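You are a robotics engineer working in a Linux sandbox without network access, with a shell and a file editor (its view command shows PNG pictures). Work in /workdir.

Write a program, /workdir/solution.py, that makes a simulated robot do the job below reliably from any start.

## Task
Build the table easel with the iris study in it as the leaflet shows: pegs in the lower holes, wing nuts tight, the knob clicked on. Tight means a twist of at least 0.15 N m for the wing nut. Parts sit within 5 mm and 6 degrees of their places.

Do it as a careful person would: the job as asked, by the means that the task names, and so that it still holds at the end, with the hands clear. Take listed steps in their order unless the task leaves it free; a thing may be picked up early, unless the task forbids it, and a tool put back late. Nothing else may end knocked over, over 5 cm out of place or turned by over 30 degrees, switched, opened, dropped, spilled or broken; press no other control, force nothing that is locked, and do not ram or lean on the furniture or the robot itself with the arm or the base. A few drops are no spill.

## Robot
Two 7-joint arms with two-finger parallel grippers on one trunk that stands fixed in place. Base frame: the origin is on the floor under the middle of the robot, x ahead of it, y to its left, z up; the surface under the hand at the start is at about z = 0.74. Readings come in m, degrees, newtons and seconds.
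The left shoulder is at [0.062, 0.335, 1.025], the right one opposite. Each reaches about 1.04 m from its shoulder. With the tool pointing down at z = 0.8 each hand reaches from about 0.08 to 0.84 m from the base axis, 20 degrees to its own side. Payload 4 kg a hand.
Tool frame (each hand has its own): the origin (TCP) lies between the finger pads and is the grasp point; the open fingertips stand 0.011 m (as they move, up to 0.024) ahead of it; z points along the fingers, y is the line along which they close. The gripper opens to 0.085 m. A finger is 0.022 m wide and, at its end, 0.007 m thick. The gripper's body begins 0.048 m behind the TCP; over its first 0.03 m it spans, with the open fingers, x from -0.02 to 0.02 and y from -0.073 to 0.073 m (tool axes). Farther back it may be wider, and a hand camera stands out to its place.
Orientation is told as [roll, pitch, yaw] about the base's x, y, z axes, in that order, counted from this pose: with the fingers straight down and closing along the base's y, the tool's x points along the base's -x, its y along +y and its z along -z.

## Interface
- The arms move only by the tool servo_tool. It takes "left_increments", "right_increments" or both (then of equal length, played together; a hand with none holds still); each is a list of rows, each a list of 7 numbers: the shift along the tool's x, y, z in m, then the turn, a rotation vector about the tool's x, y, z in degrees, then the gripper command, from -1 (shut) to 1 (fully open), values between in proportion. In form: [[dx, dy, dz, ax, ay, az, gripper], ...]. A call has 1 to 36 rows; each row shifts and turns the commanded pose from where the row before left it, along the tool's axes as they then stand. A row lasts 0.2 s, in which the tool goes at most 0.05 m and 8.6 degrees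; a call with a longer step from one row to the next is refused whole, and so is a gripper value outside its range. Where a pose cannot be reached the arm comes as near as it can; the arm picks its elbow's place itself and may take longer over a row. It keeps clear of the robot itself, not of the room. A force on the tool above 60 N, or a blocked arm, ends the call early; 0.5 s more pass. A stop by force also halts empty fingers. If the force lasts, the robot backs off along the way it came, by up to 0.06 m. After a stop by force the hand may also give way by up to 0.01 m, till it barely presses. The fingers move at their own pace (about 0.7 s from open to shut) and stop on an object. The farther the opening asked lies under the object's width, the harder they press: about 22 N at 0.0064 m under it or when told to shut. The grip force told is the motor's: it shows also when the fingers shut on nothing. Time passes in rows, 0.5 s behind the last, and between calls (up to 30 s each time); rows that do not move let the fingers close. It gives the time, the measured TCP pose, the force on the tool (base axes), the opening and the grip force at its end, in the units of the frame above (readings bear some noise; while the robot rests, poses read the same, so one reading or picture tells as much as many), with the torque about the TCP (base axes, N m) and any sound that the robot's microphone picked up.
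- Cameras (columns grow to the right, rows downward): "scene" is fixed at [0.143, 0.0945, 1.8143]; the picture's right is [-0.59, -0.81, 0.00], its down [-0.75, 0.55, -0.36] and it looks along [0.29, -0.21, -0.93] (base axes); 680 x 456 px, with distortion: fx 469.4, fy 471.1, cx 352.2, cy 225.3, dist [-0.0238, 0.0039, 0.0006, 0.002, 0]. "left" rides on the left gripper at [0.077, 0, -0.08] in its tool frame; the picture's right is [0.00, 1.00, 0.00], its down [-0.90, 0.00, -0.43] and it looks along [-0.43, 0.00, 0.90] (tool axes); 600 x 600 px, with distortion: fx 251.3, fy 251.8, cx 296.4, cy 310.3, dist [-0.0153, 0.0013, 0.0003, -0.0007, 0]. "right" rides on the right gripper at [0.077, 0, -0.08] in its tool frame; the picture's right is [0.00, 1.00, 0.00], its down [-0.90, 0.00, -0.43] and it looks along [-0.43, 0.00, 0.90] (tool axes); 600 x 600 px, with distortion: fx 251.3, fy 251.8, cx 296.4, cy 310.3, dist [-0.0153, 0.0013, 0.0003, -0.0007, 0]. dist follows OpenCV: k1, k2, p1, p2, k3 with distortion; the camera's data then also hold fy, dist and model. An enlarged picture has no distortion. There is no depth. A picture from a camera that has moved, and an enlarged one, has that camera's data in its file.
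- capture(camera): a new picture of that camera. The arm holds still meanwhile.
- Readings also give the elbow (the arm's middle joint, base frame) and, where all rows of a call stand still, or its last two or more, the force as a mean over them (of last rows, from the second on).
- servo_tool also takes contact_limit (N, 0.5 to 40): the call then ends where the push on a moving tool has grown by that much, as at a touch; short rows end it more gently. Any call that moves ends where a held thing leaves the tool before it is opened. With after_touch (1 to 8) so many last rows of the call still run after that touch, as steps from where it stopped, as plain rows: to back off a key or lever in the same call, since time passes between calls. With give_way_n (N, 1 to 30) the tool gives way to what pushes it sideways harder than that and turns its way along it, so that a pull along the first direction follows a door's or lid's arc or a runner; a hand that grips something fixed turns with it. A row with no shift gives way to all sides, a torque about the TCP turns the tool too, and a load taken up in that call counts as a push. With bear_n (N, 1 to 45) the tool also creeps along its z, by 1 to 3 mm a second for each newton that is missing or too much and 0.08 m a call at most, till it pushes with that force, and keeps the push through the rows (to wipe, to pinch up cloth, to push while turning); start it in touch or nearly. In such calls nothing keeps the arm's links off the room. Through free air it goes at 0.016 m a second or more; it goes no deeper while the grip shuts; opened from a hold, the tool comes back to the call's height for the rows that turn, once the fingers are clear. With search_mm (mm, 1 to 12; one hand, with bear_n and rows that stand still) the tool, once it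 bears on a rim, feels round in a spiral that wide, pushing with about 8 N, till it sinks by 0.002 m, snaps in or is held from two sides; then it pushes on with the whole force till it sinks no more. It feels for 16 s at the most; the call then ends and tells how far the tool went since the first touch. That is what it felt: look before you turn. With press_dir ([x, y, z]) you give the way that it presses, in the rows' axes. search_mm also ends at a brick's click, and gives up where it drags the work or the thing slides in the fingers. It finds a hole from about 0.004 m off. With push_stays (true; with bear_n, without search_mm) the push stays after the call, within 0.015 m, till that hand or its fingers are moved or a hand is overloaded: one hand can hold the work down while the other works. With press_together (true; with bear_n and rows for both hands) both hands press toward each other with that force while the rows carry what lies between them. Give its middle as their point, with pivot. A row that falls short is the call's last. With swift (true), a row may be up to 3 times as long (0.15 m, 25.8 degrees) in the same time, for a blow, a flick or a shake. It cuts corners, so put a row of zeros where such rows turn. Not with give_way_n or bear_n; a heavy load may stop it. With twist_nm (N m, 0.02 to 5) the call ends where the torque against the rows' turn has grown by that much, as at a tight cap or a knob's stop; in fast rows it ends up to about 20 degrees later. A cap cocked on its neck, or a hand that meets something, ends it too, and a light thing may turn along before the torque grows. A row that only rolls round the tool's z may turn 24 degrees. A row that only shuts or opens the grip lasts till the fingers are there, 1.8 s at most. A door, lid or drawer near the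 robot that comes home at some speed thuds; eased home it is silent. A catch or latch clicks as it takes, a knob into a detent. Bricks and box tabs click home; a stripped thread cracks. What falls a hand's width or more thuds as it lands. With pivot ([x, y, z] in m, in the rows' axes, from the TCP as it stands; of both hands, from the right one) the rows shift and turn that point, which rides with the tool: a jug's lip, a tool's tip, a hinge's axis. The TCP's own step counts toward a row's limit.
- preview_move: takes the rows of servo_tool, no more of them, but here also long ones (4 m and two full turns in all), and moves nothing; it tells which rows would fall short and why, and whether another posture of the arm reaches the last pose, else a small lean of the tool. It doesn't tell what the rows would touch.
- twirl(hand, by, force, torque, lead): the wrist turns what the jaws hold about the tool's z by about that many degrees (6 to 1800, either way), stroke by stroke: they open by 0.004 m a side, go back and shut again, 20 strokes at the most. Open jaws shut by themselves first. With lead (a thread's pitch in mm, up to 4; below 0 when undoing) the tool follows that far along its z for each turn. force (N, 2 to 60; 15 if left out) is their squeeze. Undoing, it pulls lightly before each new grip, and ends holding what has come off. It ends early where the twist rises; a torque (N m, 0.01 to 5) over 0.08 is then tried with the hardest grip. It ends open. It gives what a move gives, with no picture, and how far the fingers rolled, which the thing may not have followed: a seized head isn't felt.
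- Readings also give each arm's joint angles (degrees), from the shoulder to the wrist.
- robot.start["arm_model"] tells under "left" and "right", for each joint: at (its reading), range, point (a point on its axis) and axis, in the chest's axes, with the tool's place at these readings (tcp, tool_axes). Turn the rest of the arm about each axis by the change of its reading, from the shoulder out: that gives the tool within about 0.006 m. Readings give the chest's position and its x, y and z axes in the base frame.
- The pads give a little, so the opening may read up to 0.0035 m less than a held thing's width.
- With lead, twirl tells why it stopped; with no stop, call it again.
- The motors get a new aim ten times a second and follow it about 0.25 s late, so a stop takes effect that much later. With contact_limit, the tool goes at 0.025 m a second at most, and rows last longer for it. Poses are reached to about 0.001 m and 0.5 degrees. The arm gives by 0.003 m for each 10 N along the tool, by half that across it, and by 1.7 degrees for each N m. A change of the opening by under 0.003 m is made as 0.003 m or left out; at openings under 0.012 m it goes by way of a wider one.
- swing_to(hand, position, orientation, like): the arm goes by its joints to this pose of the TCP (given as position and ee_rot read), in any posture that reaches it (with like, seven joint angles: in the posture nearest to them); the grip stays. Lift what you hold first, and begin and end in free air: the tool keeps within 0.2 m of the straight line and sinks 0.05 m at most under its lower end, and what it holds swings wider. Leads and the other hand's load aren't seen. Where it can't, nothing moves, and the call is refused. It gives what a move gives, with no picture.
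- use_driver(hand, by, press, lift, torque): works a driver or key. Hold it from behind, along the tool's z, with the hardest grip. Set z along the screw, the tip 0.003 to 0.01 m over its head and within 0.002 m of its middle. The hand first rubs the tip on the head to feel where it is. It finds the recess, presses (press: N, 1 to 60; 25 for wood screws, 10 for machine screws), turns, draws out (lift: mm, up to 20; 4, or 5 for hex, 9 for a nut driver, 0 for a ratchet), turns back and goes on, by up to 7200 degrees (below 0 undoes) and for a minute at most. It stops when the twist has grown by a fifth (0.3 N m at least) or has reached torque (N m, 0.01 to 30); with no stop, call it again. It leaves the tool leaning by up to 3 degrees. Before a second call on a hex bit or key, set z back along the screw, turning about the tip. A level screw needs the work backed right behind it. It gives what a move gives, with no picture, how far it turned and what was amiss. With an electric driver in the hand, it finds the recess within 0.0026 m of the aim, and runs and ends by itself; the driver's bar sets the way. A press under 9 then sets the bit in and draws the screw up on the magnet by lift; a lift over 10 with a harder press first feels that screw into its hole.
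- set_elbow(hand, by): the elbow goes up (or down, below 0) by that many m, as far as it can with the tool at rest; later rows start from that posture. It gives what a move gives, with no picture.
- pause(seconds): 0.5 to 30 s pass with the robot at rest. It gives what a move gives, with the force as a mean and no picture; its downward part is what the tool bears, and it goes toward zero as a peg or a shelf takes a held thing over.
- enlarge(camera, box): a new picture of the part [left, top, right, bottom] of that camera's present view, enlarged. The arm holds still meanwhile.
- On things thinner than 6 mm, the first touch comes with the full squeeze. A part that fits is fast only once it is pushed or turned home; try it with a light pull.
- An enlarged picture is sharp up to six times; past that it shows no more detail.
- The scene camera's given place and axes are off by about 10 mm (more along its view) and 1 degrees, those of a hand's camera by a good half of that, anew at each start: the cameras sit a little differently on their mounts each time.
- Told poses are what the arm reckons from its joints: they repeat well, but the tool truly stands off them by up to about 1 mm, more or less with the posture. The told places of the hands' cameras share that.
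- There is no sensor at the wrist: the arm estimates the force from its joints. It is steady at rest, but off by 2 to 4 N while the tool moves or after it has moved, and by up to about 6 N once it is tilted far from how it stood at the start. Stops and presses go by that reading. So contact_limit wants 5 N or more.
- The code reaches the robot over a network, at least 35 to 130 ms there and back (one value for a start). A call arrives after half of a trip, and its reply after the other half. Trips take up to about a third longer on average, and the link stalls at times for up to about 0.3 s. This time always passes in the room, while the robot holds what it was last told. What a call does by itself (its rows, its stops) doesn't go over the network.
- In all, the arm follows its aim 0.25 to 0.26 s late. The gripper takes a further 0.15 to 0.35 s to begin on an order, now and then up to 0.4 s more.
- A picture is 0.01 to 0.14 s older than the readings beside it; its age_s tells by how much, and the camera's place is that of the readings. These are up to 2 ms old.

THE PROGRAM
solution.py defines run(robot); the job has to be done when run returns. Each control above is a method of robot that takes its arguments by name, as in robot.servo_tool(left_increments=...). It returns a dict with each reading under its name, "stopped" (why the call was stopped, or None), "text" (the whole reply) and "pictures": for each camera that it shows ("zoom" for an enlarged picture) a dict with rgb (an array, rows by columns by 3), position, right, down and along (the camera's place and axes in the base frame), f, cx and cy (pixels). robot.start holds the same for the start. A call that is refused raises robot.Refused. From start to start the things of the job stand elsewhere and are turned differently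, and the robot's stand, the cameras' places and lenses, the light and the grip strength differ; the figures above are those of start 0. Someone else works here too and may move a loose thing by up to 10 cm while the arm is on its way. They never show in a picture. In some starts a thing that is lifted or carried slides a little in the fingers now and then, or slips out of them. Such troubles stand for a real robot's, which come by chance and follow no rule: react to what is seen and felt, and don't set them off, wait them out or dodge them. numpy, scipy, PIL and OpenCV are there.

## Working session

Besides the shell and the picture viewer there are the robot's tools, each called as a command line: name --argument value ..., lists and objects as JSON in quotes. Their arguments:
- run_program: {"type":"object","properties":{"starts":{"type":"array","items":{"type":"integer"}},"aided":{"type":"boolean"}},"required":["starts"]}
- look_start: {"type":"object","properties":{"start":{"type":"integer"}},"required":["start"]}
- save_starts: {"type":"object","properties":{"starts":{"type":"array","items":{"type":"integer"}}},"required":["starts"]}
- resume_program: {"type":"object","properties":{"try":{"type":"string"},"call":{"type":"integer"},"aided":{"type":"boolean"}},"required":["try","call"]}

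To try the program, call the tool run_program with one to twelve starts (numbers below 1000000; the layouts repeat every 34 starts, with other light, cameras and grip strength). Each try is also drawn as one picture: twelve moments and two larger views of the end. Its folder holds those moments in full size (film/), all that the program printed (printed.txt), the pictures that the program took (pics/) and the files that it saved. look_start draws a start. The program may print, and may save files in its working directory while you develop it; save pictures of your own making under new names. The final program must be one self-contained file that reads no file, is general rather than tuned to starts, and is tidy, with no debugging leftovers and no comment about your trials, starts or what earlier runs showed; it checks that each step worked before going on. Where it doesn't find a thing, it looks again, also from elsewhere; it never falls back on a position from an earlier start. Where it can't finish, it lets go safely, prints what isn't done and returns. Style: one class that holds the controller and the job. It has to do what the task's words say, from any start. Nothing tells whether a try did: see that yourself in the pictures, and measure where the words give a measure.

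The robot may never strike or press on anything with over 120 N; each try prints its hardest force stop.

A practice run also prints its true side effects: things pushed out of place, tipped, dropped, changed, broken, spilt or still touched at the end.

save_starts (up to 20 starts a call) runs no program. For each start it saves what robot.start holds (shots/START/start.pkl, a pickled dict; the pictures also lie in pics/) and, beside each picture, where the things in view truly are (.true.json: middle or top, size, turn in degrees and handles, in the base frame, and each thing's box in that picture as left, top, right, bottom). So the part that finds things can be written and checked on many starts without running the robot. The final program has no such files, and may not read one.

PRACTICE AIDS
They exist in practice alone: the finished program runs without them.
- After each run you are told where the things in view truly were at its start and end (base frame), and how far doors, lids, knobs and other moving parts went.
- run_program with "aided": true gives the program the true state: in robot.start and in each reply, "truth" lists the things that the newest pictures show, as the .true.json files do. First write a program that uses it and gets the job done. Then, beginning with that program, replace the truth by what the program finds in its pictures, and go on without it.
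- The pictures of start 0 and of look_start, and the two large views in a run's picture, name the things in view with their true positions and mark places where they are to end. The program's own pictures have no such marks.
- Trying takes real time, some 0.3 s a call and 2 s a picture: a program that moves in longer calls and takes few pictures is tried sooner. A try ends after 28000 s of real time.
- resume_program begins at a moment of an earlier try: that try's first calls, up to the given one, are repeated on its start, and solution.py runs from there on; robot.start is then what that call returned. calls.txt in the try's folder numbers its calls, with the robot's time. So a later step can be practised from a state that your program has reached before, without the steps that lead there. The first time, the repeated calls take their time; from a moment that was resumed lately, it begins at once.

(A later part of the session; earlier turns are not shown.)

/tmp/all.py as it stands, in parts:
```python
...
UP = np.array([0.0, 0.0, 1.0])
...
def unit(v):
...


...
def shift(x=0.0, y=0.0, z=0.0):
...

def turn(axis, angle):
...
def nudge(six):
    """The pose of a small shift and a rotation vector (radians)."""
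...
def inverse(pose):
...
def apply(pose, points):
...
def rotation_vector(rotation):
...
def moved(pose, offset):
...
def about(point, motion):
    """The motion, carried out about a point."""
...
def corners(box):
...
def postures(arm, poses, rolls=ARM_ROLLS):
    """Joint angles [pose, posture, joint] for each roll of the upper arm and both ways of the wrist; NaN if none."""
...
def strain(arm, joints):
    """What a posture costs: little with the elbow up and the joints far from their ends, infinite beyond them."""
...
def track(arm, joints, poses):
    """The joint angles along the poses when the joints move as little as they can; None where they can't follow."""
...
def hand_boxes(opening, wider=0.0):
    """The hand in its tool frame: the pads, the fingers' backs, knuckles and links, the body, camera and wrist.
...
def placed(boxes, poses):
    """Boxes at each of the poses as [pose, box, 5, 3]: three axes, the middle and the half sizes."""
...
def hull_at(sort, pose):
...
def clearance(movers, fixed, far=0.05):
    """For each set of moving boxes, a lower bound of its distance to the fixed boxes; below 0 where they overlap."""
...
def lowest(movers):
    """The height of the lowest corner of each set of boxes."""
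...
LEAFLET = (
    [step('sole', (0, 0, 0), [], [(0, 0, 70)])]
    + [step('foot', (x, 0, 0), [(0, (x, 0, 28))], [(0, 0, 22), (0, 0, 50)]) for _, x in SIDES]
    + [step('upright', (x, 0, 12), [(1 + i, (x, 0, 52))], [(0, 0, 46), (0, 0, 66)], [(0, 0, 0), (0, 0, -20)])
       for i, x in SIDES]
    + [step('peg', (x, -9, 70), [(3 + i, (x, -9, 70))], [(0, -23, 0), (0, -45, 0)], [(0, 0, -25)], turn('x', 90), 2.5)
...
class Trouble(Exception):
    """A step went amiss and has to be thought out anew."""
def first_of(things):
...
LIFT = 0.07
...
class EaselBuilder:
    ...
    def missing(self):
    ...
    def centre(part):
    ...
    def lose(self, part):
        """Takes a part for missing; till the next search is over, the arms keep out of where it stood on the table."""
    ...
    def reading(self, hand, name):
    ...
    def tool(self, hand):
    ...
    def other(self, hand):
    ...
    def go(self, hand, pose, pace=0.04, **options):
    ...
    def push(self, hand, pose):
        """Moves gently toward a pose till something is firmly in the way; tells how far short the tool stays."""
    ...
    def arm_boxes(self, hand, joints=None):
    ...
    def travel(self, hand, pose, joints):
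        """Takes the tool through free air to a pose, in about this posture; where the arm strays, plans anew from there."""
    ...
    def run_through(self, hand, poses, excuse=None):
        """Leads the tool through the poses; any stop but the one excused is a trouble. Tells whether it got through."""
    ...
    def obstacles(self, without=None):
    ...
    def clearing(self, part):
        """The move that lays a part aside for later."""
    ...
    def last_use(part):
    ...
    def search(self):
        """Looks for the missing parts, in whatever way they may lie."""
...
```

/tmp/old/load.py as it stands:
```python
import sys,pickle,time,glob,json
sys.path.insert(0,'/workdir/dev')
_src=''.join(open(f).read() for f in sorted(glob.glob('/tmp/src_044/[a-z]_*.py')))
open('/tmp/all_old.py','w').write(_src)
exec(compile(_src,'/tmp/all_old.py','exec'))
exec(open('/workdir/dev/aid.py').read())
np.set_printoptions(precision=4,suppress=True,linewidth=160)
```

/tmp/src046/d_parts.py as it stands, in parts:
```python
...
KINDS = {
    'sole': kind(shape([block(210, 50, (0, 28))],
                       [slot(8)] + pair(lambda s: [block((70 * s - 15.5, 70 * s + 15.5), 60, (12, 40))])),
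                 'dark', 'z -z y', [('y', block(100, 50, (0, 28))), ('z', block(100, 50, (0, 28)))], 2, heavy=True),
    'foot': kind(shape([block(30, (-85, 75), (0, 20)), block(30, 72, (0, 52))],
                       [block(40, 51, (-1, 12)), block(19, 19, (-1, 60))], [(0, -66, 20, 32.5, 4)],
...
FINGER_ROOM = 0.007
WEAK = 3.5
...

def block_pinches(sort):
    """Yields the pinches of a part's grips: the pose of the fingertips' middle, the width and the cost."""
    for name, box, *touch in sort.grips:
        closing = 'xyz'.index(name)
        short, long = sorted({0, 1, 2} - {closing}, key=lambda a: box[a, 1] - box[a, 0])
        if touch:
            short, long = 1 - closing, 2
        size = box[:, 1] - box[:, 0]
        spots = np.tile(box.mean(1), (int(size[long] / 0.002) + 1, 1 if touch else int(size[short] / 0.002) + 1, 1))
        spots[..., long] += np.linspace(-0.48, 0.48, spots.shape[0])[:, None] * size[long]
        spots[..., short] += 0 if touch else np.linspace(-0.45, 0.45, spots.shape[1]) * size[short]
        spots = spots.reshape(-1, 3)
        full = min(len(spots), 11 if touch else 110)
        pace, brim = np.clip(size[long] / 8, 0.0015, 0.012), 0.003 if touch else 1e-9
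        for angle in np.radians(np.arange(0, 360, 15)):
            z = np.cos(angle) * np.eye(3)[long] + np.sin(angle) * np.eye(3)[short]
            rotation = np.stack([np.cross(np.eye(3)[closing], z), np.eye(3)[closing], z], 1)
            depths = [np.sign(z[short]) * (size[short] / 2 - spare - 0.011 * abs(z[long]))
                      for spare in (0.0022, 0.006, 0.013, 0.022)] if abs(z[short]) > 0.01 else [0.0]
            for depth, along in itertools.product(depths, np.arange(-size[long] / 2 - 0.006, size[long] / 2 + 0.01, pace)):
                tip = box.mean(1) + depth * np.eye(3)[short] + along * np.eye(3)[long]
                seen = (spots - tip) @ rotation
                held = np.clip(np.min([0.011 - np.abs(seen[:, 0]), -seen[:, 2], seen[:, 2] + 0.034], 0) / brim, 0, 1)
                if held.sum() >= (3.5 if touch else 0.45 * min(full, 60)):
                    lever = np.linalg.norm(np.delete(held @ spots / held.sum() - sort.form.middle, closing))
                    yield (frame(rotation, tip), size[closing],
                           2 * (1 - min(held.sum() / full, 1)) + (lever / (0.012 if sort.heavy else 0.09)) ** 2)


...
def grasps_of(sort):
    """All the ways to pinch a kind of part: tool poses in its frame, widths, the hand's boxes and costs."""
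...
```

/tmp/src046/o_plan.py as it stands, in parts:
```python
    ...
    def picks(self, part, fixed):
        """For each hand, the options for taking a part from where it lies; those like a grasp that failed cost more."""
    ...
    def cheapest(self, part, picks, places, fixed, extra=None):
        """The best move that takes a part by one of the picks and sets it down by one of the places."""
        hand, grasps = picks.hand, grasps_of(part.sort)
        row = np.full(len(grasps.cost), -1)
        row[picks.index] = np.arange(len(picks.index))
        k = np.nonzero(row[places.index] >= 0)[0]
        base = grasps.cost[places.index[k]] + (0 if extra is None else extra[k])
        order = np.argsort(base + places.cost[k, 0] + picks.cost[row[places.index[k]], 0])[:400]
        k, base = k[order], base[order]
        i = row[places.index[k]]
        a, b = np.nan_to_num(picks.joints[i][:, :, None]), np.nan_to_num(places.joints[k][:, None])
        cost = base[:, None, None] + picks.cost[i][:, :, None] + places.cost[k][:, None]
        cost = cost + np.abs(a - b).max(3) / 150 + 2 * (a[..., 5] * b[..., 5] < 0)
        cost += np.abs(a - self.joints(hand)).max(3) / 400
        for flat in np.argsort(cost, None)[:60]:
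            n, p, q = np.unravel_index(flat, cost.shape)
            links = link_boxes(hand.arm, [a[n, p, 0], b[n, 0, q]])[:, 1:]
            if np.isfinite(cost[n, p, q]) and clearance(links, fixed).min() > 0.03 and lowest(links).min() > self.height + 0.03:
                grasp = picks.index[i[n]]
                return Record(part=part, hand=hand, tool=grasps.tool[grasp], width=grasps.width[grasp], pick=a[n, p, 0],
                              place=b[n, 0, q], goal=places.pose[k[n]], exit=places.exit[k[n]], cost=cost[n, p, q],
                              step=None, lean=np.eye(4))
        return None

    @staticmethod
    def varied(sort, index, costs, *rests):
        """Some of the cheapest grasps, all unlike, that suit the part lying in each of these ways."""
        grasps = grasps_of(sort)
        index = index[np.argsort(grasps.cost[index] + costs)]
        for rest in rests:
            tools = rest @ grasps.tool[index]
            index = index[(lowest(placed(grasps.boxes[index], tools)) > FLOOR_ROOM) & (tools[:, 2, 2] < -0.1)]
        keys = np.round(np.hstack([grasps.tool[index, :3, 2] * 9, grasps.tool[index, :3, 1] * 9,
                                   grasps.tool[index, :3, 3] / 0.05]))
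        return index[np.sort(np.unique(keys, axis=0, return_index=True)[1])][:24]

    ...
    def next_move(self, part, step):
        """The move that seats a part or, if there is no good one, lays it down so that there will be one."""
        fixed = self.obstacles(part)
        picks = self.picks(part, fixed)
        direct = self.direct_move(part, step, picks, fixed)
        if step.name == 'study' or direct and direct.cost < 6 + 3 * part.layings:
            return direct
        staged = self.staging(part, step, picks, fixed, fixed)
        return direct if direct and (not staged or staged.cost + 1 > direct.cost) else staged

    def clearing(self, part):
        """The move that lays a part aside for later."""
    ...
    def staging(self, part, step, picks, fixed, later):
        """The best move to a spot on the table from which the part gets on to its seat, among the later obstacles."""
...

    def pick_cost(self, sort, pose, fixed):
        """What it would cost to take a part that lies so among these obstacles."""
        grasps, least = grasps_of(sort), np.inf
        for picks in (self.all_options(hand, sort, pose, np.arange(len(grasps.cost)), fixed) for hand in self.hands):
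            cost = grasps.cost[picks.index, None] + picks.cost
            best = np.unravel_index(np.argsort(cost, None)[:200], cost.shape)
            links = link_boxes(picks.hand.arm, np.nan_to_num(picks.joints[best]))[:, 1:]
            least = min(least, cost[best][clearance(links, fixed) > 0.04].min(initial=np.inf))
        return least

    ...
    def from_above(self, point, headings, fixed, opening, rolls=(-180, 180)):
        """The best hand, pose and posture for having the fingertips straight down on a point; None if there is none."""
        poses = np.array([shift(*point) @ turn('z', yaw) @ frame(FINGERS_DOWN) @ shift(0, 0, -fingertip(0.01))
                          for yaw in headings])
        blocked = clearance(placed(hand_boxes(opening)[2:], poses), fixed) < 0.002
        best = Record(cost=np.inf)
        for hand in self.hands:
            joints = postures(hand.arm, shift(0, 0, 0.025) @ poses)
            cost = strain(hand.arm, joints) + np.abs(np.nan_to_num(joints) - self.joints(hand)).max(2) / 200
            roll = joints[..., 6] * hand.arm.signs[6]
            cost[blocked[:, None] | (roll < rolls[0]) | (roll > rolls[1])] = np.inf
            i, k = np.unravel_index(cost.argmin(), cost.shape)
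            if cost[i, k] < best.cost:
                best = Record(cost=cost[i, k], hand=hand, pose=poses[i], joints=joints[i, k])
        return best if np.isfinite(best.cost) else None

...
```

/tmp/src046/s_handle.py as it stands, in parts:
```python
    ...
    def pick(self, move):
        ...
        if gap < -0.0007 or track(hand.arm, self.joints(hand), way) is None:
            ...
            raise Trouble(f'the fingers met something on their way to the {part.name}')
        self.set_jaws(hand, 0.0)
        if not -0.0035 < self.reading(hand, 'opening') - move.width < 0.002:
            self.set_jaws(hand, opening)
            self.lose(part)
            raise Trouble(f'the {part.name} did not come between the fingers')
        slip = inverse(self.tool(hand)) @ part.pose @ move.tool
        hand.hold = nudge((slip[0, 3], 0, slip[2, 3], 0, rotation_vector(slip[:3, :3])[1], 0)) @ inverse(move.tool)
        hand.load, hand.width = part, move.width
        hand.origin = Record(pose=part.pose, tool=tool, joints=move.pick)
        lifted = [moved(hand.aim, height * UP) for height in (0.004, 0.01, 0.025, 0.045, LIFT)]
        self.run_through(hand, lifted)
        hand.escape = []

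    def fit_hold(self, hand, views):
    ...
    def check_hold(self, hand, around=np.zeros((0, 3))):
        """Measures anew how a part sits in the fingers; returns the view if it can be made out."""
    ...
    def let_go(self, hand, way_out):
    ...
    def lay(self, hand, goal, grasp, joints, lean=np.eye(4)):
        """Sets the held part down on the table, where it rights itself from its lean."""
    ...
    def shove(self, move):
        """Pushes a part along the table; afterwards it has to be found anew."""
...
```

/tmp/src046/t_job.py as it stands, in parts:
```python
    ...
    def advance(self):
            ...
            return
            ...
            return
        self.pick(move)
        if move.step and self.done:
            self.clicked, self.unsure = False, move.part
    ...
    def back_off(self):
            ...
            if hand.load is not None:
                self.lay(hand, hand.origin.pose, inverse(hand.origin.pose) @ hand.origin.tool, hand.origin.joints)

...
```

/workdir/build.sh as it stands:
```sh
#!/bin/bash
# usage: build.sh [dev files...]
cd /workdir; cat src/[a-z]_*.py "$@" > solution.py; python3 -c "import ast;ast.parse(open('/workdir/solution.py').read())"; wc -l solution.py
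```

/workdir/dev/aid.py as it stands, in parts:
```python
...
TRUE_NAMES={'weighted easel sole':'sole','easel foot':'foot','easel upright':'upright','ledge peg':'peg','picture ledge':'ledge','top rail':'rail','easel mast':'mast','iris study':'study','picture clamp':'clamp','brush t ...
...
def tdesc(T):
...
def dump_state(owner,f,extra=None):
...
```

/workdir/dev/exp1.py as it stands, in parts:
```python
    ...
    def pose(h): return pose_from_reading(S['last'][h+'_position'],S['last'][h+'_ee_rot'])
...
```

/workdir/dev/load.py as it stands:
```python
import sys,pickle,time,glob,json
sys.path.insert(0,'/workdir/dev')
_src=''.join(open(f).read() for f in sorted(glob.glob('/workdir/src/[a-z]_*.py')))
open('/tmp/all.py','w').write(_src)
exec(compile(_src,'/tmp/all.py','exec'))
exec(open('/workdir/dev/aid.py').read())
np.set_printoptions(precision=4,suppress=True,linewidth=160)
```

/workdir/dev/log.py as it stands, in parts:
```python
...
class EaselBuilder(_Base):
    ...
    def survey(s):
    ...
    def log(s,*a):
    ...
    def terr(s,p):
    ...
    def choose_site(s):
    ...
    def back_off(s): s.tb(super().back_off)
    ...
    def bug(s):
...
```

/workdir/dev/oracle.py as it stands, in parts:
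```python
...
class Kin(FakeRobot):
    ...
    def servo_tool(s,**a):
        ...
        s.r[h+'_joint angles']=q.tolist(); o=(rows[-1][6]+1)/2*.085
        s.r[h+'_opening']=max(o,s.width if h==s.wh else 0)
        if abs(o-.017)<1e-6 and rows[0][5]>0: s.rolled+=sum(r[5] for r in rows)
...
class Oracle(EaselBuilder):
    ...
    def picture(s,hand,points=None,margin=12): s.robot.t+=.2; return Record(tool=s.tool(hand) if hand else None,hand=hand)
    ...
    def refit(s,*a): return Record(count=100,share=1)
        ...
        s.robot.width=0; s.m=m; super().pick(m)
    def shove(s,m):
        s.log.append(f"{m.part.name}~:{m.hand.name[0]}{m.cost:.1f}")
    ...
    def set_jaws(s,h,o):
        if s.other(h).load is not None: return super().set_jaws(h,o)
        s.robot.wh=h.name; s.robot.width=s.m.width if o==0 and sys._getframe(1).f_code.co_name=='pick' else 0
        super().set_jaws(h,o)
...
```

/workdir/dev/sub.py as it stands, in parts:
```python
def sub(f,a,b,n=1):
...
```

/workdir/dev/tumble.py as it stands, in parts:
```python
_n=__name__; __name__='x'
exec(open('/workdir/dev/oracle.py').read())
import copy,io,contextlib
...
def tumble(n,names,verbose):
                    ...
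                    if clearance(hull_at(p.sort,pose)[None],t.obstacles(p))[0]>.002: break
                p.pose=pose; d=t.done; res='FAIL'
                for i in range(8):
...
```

```bash
cd /workdir; cat > /tmp/p.py <<'E'
exec(open('dev/sub.py').read())
f='src/o_plan.py'
sub(f,'''                              step=None, lean=np.eye(4))''','''                              step=None, lean=np.eye(4), giving=None)''')
sub(f,'''    def varied(sort, index, costs, *rests):''','''    def varied(sort, index, costs, *rests, count=24):''')
sub(f,"return_index=True)[1])][:24]","return_index=True)[1])][:count]")
sub(f,'''        staged = self.staging(part, step, picks, fixed, fixed)
''','''        staged = self.staging(part, step, picks, fixed, fixed)
        if not staged and not part.sort.small and part.pose[2, :3] @ part.sort.rests[0][2, :3] < 0.9:
            staged = first_of(self.passing(part, step, pick, fixed) for pick in picks if len(pick.index))
''')
sub(f,'''    def pick_cost(self, sort, pose, fixed):''','''    def meeting(self, part, hands, grasps, fixed):
        """The part's pose in the air at which both hands can have their grasps on it, their postures and the cost."""
        poses = np.tile(np.eye(4), (800, 1, 1))
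        poses[:, :3, :3] = Rotation.random(len(poses), random_state=self.random).as_matrix()
        poses[:, :3, 3] = (self.random.uniform((0.36, -0.15, 0.9), (0.62, 0.15, 1.2), (len(poses), 3))
                           - poses[:, :3, :3] @ part.sort.form.middle)
        ways = [np.array([grasp @ shift(0, 0, -back) for back in (0, LIFT / 2, LIFT)]) for grasp in grasps]
        joints = [postures(hand.arm, poses @ way[0]) for hand, way in zip(hands, ways)]
        strains = np.array([strain(hand.arm, each) + np.abs(np.nan_to_num(each) - hand.rest.joints).max(2) / 150
                            for hand, each in zip(hands, joints)])
        costs = strains.min(2).sum(0) + 5 * (poses[:, 2, 3] - self.height)
        for i in np.argsort(costs)[:12]:
            paths = [track(hand.arm, each[i, cost[i].argmin()], poses[i] @ way) if np.isfinite(costs[i]) else None
                     for hand, each, cost, way in zip(hands, joints, strains, ways)]
            if all(path is not None for path in paths):
                first, second = ([self.arm_boxes(hand, each) for each in path] for hand, path in zip(hands, paths))
                boxes = np.concatenate([*first, *second, hull_at(part.sort, poses[i])])[None]
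                if (min(clearance(boxes, fixed)[0], lowest(boxes)[0] - self.height) > 0.03
                        and clearance(np.array(first)[:, 9:], second[0]).min() > 0.015
                        and clearance(np.array(second)[:, 9:], first[0]).min() > 0.015):
                    return Record(pose=poses[i], joints=(paths[0][0], paths[1][-1]), cost=costs[i])
        return None

    def passing(self, part, step, picks, fixed):
        """The best move by which the other hand takes a part from the one that picks it, and lays it right way up."""
        sort, grasps, hands = part.sort, grasps_of(part.sort), (picks.hand, self.other(picks.hand))
        gives = self.varied(sort, picks.index, picks.cost[:, 0], count=60)
        takes = self.varied(sort, np.nonzero(grasps.cost < WEAK)[0], 0, sort.rests[0], count=120)
        rows = [np.nonzero(picks.index == give)[0][0] for give in gives]
        givers, takers = (np.array([placed(hand_boxes(grasps.width[i], 2 * FINGER_ROOM), grasps.tool[i])[0] for i in index])
                          for index in (gives, takes))
        gaps = np.array([clearance(givers, boxes, 0.025) for boxes in takers])
        costs = np.where(gaps > 0.008, grasps.cost[gives] + picks.cost[rows, 0] + (0.025 - gaps) / 0.008, np.inf)
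        totals = costs.min(1) + grasps.cost[takes] + 2 * (sort.rests[0] @ grasps.tool[takes])[:, 2, 2]
        found = {}
        for i in np.argsort(totals)[:min(np.isfinite(totals).sum(), 16)]:
            k = costs[i].argmin()
            meeting = self.meeting(part, hands, grasps.tool[[gives[k], takes[i]]], fixed)
            if meeting:
                found[takes[i]] = Record(part=part, hand=picks.hand, tool=grasps.tool[gives[k]], width=grasps.width[gives[k]],
                                         pick=picks.joints[rows[k], 0], goal=meeting.pose, place=meeting.joints[0],
                                         taker=meeting.joints[1], cost=costs[i, k] + meeting.cost)
        taken = Record(hand=hands[1], index=np.array(list(found)), cost=np.array([[each.cost] for each in found.values()]),
                       joints=np.array([[each.taker] for each in found.values()]))
        move = self.staging(part, step, [taken], fixed, fixed) if found else None
        if move:
            move.giving = next(each for each in found.values() if np.array_equal(each.taker, move.pick))
        return move

    def pick_cost(self, sort, pose, fixed):''')
f='src/s_handle.py'
sub(f,'''        self.set_jaws(hand, 0.0)
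        if not -0.0035 < self.reading(hand, 'opening') - move.width < 0.002:
            self.set_jaws(hand, opening)
            self.lose(part)
            raise Trouble(f'the {part.name} did not come between the fingers')
        slip = inverse(self.tool(hand)) @ part.pose @ move.tool
        hand.hold = nudge((slip[0, 3], 0, slip[2, 3], 0, rotation_vector(slip[:3, :3])[1], 0)) @ inverse(move.tool)
        hand.load, hand.width = part, move.width
        hand.origin = Record(pose=part.pose, tool=tool, joints=move.pick)
        lifted = [moved(hand.aim, height * UP) for height in (0.004, 0.01, 0.025, 0.045, LIFT)]
        self.run_through(hand, lifted)
        hand.escape = []
''','''        if not self.grip(move, Record(pose=part.pose, grasp=move.tool, joints=move.pick)):
            self.lose(part)
            raise Trouble(f'the {part.name} did not come between the fingers')
        self.run_through(hand, [moved(hand.aim, height * UP) for height in (0.004, 0.01, 0.025, 0.045, LIFT)])
        hand.escape = []

    def grip(self, move, origin):
        """Shuts the fingers on a part, which may be laid back at its origin; tells whether it has come between them."""
        hand, opening = move.hand, move.hand.opening
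        self.set_jaws(hand, 0.0)
        if not -0.0035 < self.reading(hand, 'opening') - move.width < 0.002:
            self.set_jaws(hand, opening)
            return False
        slip = inverse(self.tool(hand)) @ move.part.pose @ move.tool
        hand.hold = nudge((slip[0, 3], 0, slip[2, 3], 0, rotation_vector(slip[:3, :3])[1], 0)) @ inverse(move.tool)
        hand.load, hand.width, hand.origin = move.part, move.width, origin
        return True

    def hand_over(self, move):
        """Lets one hand pick a part up and hold it out, and the other take it."""
        giver, hand, part = move.giving.hand, move.hand, move.part
        self.pick(move.giving)
        self.travel(giver, move.giving.goal @ move.giving.tool, move.giving.place)
        if not self.check_hold(giver):
            raise Trouble(f'the {part.name} sits askew in the fingers')
        self.set_jaws(hand, move.width + 2 * FINGER_ROOM)
        self.travel(hand, part.pose @ move.tool @ shift(0, 0, -LIFT), move.pick)
        view = self.picture(hand, apply(part.pose, corners(part.sort.form.bounds)), 20)
        self.refit([view], [part], shift(*self.centre(part)), (1.5, 1.5, 1.5, 0.7, 0.7, 0.7), [], 0.004)
        tool, hand.escape = part.pose @ move.tool, [hand.aim]
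        gap = clearance(placed(hand_boxes(hand.opening), tool), placed(hand_boxes(giver.width), giver.aim)[0])[0]
        if (gap < 0.002 or self.push(hand, tool) > 0.003
                or not self.grip(move, Record(pose=move.goal, grasp=move.tool, joints=move.place))):
            raise Trouble(f'the {part.name} cannot be handed over')
        hand.escape = []
        self.let_go(giver, -LIFT * giver.aim[:3, 2])
''')
f='src/t_job.py'
sub(f,'''        self.pick(move)
        if move.step and''','''        (self.hand_over if move.giving else self.pick)(move)
        if move.step and''')
sub(f,'''        for hand in self.hands:
            way, hand.escape = hand.escape, []''','''        for hand in sorted(self.hands, key=lambda hand: hand.load is not None):
            way, hand.escape = hand.escape, []''')
sub(f,"self.lay(hand, hand.origin.pose, inverse(hand.origin.pose) @ hand.origin.tool, hand.origin.joints)","self.lay(hand, hand.origin.pose, hand.origin.grasp, hand.origin.joints)")
f='src/d_parts.py'
sub(f,'''

def block_pinches(sort):''','''
# A round part that stands on its wrong end is let go at a lean, so that it falls on its side.
KINDS['peg'].layings.append((KINDS['peg'].rests[0], about((0, -0.007, 0.019), turn('x', 30))))
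KINDS['knob'].layings.append((KINDS['knob'].rests[2], about((0, -0.011, 0.013), turn('x', 18))))


def block_pinches(sort):''')
sub('dev/oracle.py',"s.robot.wh=h.name; s.robot.width=s.m.width if o==0 and sys._getframe(1).f_code.co_name=='pick' else 0","s.robot.wh=h.name; s.robot.width=s.m.width if o==0 and sys._getframe(1).f_code.co_name=='grip' else 0")
sub('dev/oracle.py',"        if s.other(h).load is not None: return super().set_jaws(h,o)\n","        if s.other(h).load is not None and o: return super().set_jaws(h,o)\n")
sub('dev/oracle.py',"    def shove(s,m):","    def grip(s,m,o): s.m=m; return super().grip(m,o)\n    def hand_over(s,m):\n        m.giving.step=None; s.log.append(f'HAND{m.cost:.1f}'); super().hand_over(m)\n        if s.verbose: print('   taker',tdesc(m.hand.aim),'lays',tdesc(m.goal@m.tool))\n    def shove(s,m):")
sub('dev/oracle.py',"s.r[h+'_opening']=max(o,s.width if h==s.wh else 0)","s.r[h+'_opening']=max(o,s.width if h==s.wh else 0) if o or h==s.wh else s.r[h+'_opening']")
sub('dev/tumble.py',"p.pose=pose; d=t.done;","p.pose=pose; p.shoves=3; d=t.done;")
E
python3 /tmp/p.py; grep -n "origin" src/*.py | cut -c1-140; (timeout 500 python3 dev/tumble.py 22 foot,peg,trough,ledge,mast,knob > /tmp/c1.txt 2>&1 & timeout 500 python3 dev/tumble.py 5 foot,peg,trough,ledge,mast,knob > /tmp/c2.txt 2>&1; wait); cat /tmp/c1.txt /tmp/c2.txt | cut -c1-200
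```

```text
src/e_find.py:162:    origins = apply(to_camera, spots).astype(np.float32)
src/e_find.py:163:    filled = sum(np.nan_to_num(look_up(view, stuff, origins[:, None] + offset[:, 0]), nan=0.6) for offset in offsets[:6])
src/e_find.py:167:        scores += weight * np.nan_to_num(contrasts(look_up(view, stuff, origins[spot, None] + offset[yaw])))
src/m_class.py:68:                             load=None, hold=None, width=0.0, origin=None, escape=[], mount=np.eye(4), doubt=1.0,
src/s_handle.py:31:    def grip(self, move, origin):
src/s_handle.py:32:        """Shuts the fingers on a part, which may be laid back at its origin; tells whether it has come between them."""
src/s_handle.py:40:        hand.load, hand.width, hand.origin = move.part, move.width, origin
src/t_job.py:51:                self.lay(hand, hand.origin.pose, hand.origin.grasp, hand.origin.joints)
22 foot [1. 0. 0.] ok foot:r1.7 cpu 0
22 foot [-1.  0.  0.] ok foot>:r2.1 foot:r1.3 cpu 2
22 foot [ 0.  0. -1.] ok foot~:r-1.0 HAND4.7 foot>:r3.6 foot:r1.0 cpu 33
22 peg [ 0.  0. -1.] ok peg>:r6.0 peg:r4.1 cpu 1
22 trough [ 0.  0. -1.] ok HAND4.7 trough>:l2.9 trough:r0.8* cpu 4
22 trough [0. 1. 0.] ok HAND4.0 trough>:l2.6 trough:r0.8* cpu 5
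22 ledge [ 0.  0. -1.] ok clamp>:l0.8 HAND8.6 ledge>:r3.2 ledge:r4.8* cpu 20
22 ledge [0. 1. 0.] ok HAND10.1 ledge>:r3.3 ledge:l6.6* cpu 5
22 ledge [ 0. -1.  0.] ok ledge:r5.3** cpu 1
22 mast [0. 1. 0.] ok HAND6.2 mast>:l4.0 mast:l2.5 W0.99/0.37/1.1s cpu 4
22 knob [ 0.  0. -1.] ok knob>:l3.2 knob:l2.9 cpu 3
22 knob [0. 1. 0.] ok knob>:l1.0 knob:l1.0 cpu 2
5 foot [1. 0. 0.] ok foot:r2.7 cpu 2
5 foot [-1.  0.  0.] ok foot:r1.6 cpu 2
5 foot [ 0.  0. -1.] ok HAND4.0 foot>:l2.9 foot:r0.6 cpu 6
5 peg [ 0.  0. -1.] ok peg>:l5.8 peg:l4.1 cpu 3
5 trough [ 0.  0. -1.] ok HAND5.0 trough>:l3.2 trough:r0.7* cpu 5
5 trough [0. 1. 0.] ok HAND4.2 trough>:l2.7 trough:r0.7* cpu 4
5 ledge [ 0.  0. -1.] ok HAND7.9 ledge>:r4.3 ledge:l3.4* cpu 3
5 ledge [0. 1. 0.] ok ledge>:r6.5 ledge:l4.4* cpu 3
5 ledge [ 0. -1.  0.] ok ledge:r4.3* cpu 1
5 mast [0. 1. 0.] ok HAND6.6 mast>:l3.8 mast:r3.1 W0.77/0.29/0.8s cpu 4
5 knob [ 0.  0. -1.] ok knob~:l-4.4 knob>:l4.7 knob:l2.0 cpu 42
5 knob [0. 1. 0.] ok knob>:l1.3 knob:l1.9 cpu 1
```

```bash
cd /workdir; sed -n 150,200p dev/log.py | cut -c1-200; cat > dev/drop.py <<'E'

_Logged=EaselBuilder
class EaselBuilder(_Logged):
    def true_of(s,p,near):
        T=[k for k in s.truth if TRUE_NAMES.get(k['name'])==p.name]
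        k=min(T,key=lambda k:np.linalg.norm(k['centre']-near)) if T else None
        return k and (k['centre'],k['yaw'],k['tilt'])
    def guarded(s,f,*a):
        try: return f(*a)
        except Trouble as e:
            s.log('TROUBLE',e)
            try: s.back_off()
            except Trouble as e: s.log('TROUBLE2',e)
        except Exception: s.bug()
    def righten(s,p):
        fixed=s.obstacles(p); step=LEAFLET[s.last_use(p)]
        m=first_of(s.passing(p,step,k,fixed) for k in s.picks(p,fixed) if len(k.index)) if not p.sort.small else s.clearing(p)
        if m is None: s.log('NO RIGHTING',p.name); return
        s.log('RIGHT',p.name,m.hand.name,float(m.cost),bool(m.giving))
        (s.hand_over if m.giving else s.pick)(m)
        if m.giving: s.log('  handed; F',*[s.reading(h,'force') for h in s.hands])
        s.lay(m.hand,m.goal,m.tool,m.place,m.lean); s.log('RIGHTED',p.name,p.pose[2,:3],s.terr(p))
    def drop(s,p,rng):
        m=s.clearing(p)
        if m is None: return
        s.pick(m); h=m.hand
        if rng.random()<.5:
            way=unit((s.site[:3,3]-h.aim[:3,3])*(1,1,0))*rng.uniform(0,.08)+UP*rng.uniform(0,.06)
        else: way=-UP*rng.uniform(0,.025)
        to=about(s.centre(p)+way,nudge([0,0,0,*rng.normal(0,.15,2),0]))@moved(h.aim,way)
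        if clearance(np.concatenate([placed(hand_boxes(h.width,.01),to),placed(p.sort.form.hull,to@h.hold)],1),s.obstacles(p))[0]>.005: s.go(h,to)
        h.load=None; s.set_jaws(h,h.width+.012); near=s.centre(p); s.lose(p); s.log('DROP',p.name,near)
        s.search(); dump_state(s,f'drop{s.calls}.pkl')
        s.picture(None)
        if p.pose is None: s.log('RESULT',p.name,'NOT FOUND',s.true_of(p,near)); return
        s.log('RESULT',p.name,'up',p.pose[2,:3],'err',s.terr(p),s.true_of(p,s.centre(p)))
        if p.pose[2,:3]@p.sort.rests[0][2,:3]<.8 and p.name!='upright' or p.name=='trough': s.righten(p)
    def build(s):
        rng=np.random.default_rng(int(s.scene.told[0,3]*1e4)%1000)
        try:
            s.spent[0]=1; s.survey(); s.choose_site()
            for i in rng.permutation([1,2,3,4,5,6,7,7,8,8,9,10,11,12,12,14,15]):
                if s.parts[i].pose is not None: s.guarded(s.drop,s.parts[i],rng)
                if any(p.last is not None for p in s.missing()): s.guarded(s.search)
        except Quit: pass
E
./build.sh dev/aid.py dev/log.py dev/drop.py; python3 dev/smoke.py 3 | tail -5; cat dev/smoke.py | head -30
```

```text
    def push_home(s,peg):
        a=s.site
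        try: super().push_home(peg)
        finally: s.log('  pushed; easel moved',apply(inverse(a)@s.site,LEAFLET[s.number(peg)].seat[:3,3])*1e3-LEAFLET[s.number(peg)].seat[:3,3]*1e3,apart(a,s.site)[1]); s.pegs={}; s.watch()
    def drive(s,m,offset):
        sides,out=s.across(m.step); s.log('  drive',m.part.name,'offset',sides@offset*1e3,'is',sides@s.off_seat(m)*1e3,'aim-tool',sides@(m.hand.aim-s.tool(m.hand))[:3,3]*1e3,'true',s.truth_off(m))
        c=super().drive(m,offset)
        if c is not None: s.log('  caught',sides@c*1e3,float(out@c*1e3))
        return c
    def truth_off(s,m):
        """true lateral offset of the held part from its mate, if both are listed"""
        def near(p):
            T=[np.array(k['centre']) for k in s.truth if TRUE_NAMES.get(k['name'])==p.name]
            return (min(T,key=lambda c:np.linalg.norm(c-s.centre(p)))-s.centre(p)) if T else None
        a,b=near(m.part),near(s.parts[m.step.mates[0][0]])
        return '' if a is None or b is None else s.across(m.step)[0]@(a-b)*1e3
    bugs=0
    def bug(s):
        traceback.print_exc(file=sys.stdout); s.bugs+=1
        if s.bugs>=2 and not s.quit: s.quit=True; raise Quit()
        raise
3280 solution.py
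[0 #0]   LOSE peg verify
[0 #0]   LOSE peg verify
[0 #0]   LOSE rail verify
[0 #0]   LOSE study verify
the sole is not where it was
exec(open('/workdir/dev/load.py').read())
import os; os.makedirs('/tmp/sm',exist_ok=True); os.chdir('/tmp/sm')
exec(open('/workdir/dev/log.py').read())
n=int(sys.argv[1]); r=FakeRobot(n); b=EaselBuilder(r)
def call(control,**a): return r.start
b.call=call
views=[b.picture(h) for h in (None,*b.hands)]
print(b.read_room(views[0]))
b.truth=true_things(n)
for v in views[::-1]:
    b.detect(v,[v],0.6,sag=8); b.detect(v,[v],0.6,any_way=True)
print([p.name for p in b.missing()])
b.parts=[Record(**{**vars(q),'pose':p.pose,'name':p.name,'sort':p.sort}) for p,q in zip(true_parts(n),b.parts)]
for p in b.parts:
    b.vs=[]
    for v in views[1:]:
        g=b.likeliest(p,[v]); print(p.name,round(g.mark,2),g.sighted,g.expected,np.round(apart(g.pose,p.pose),3),end=' | ')
    print()
for v in views:
    try: b.verify(v,b.loose(),.3)
    except Trouble as t: print(t)
```

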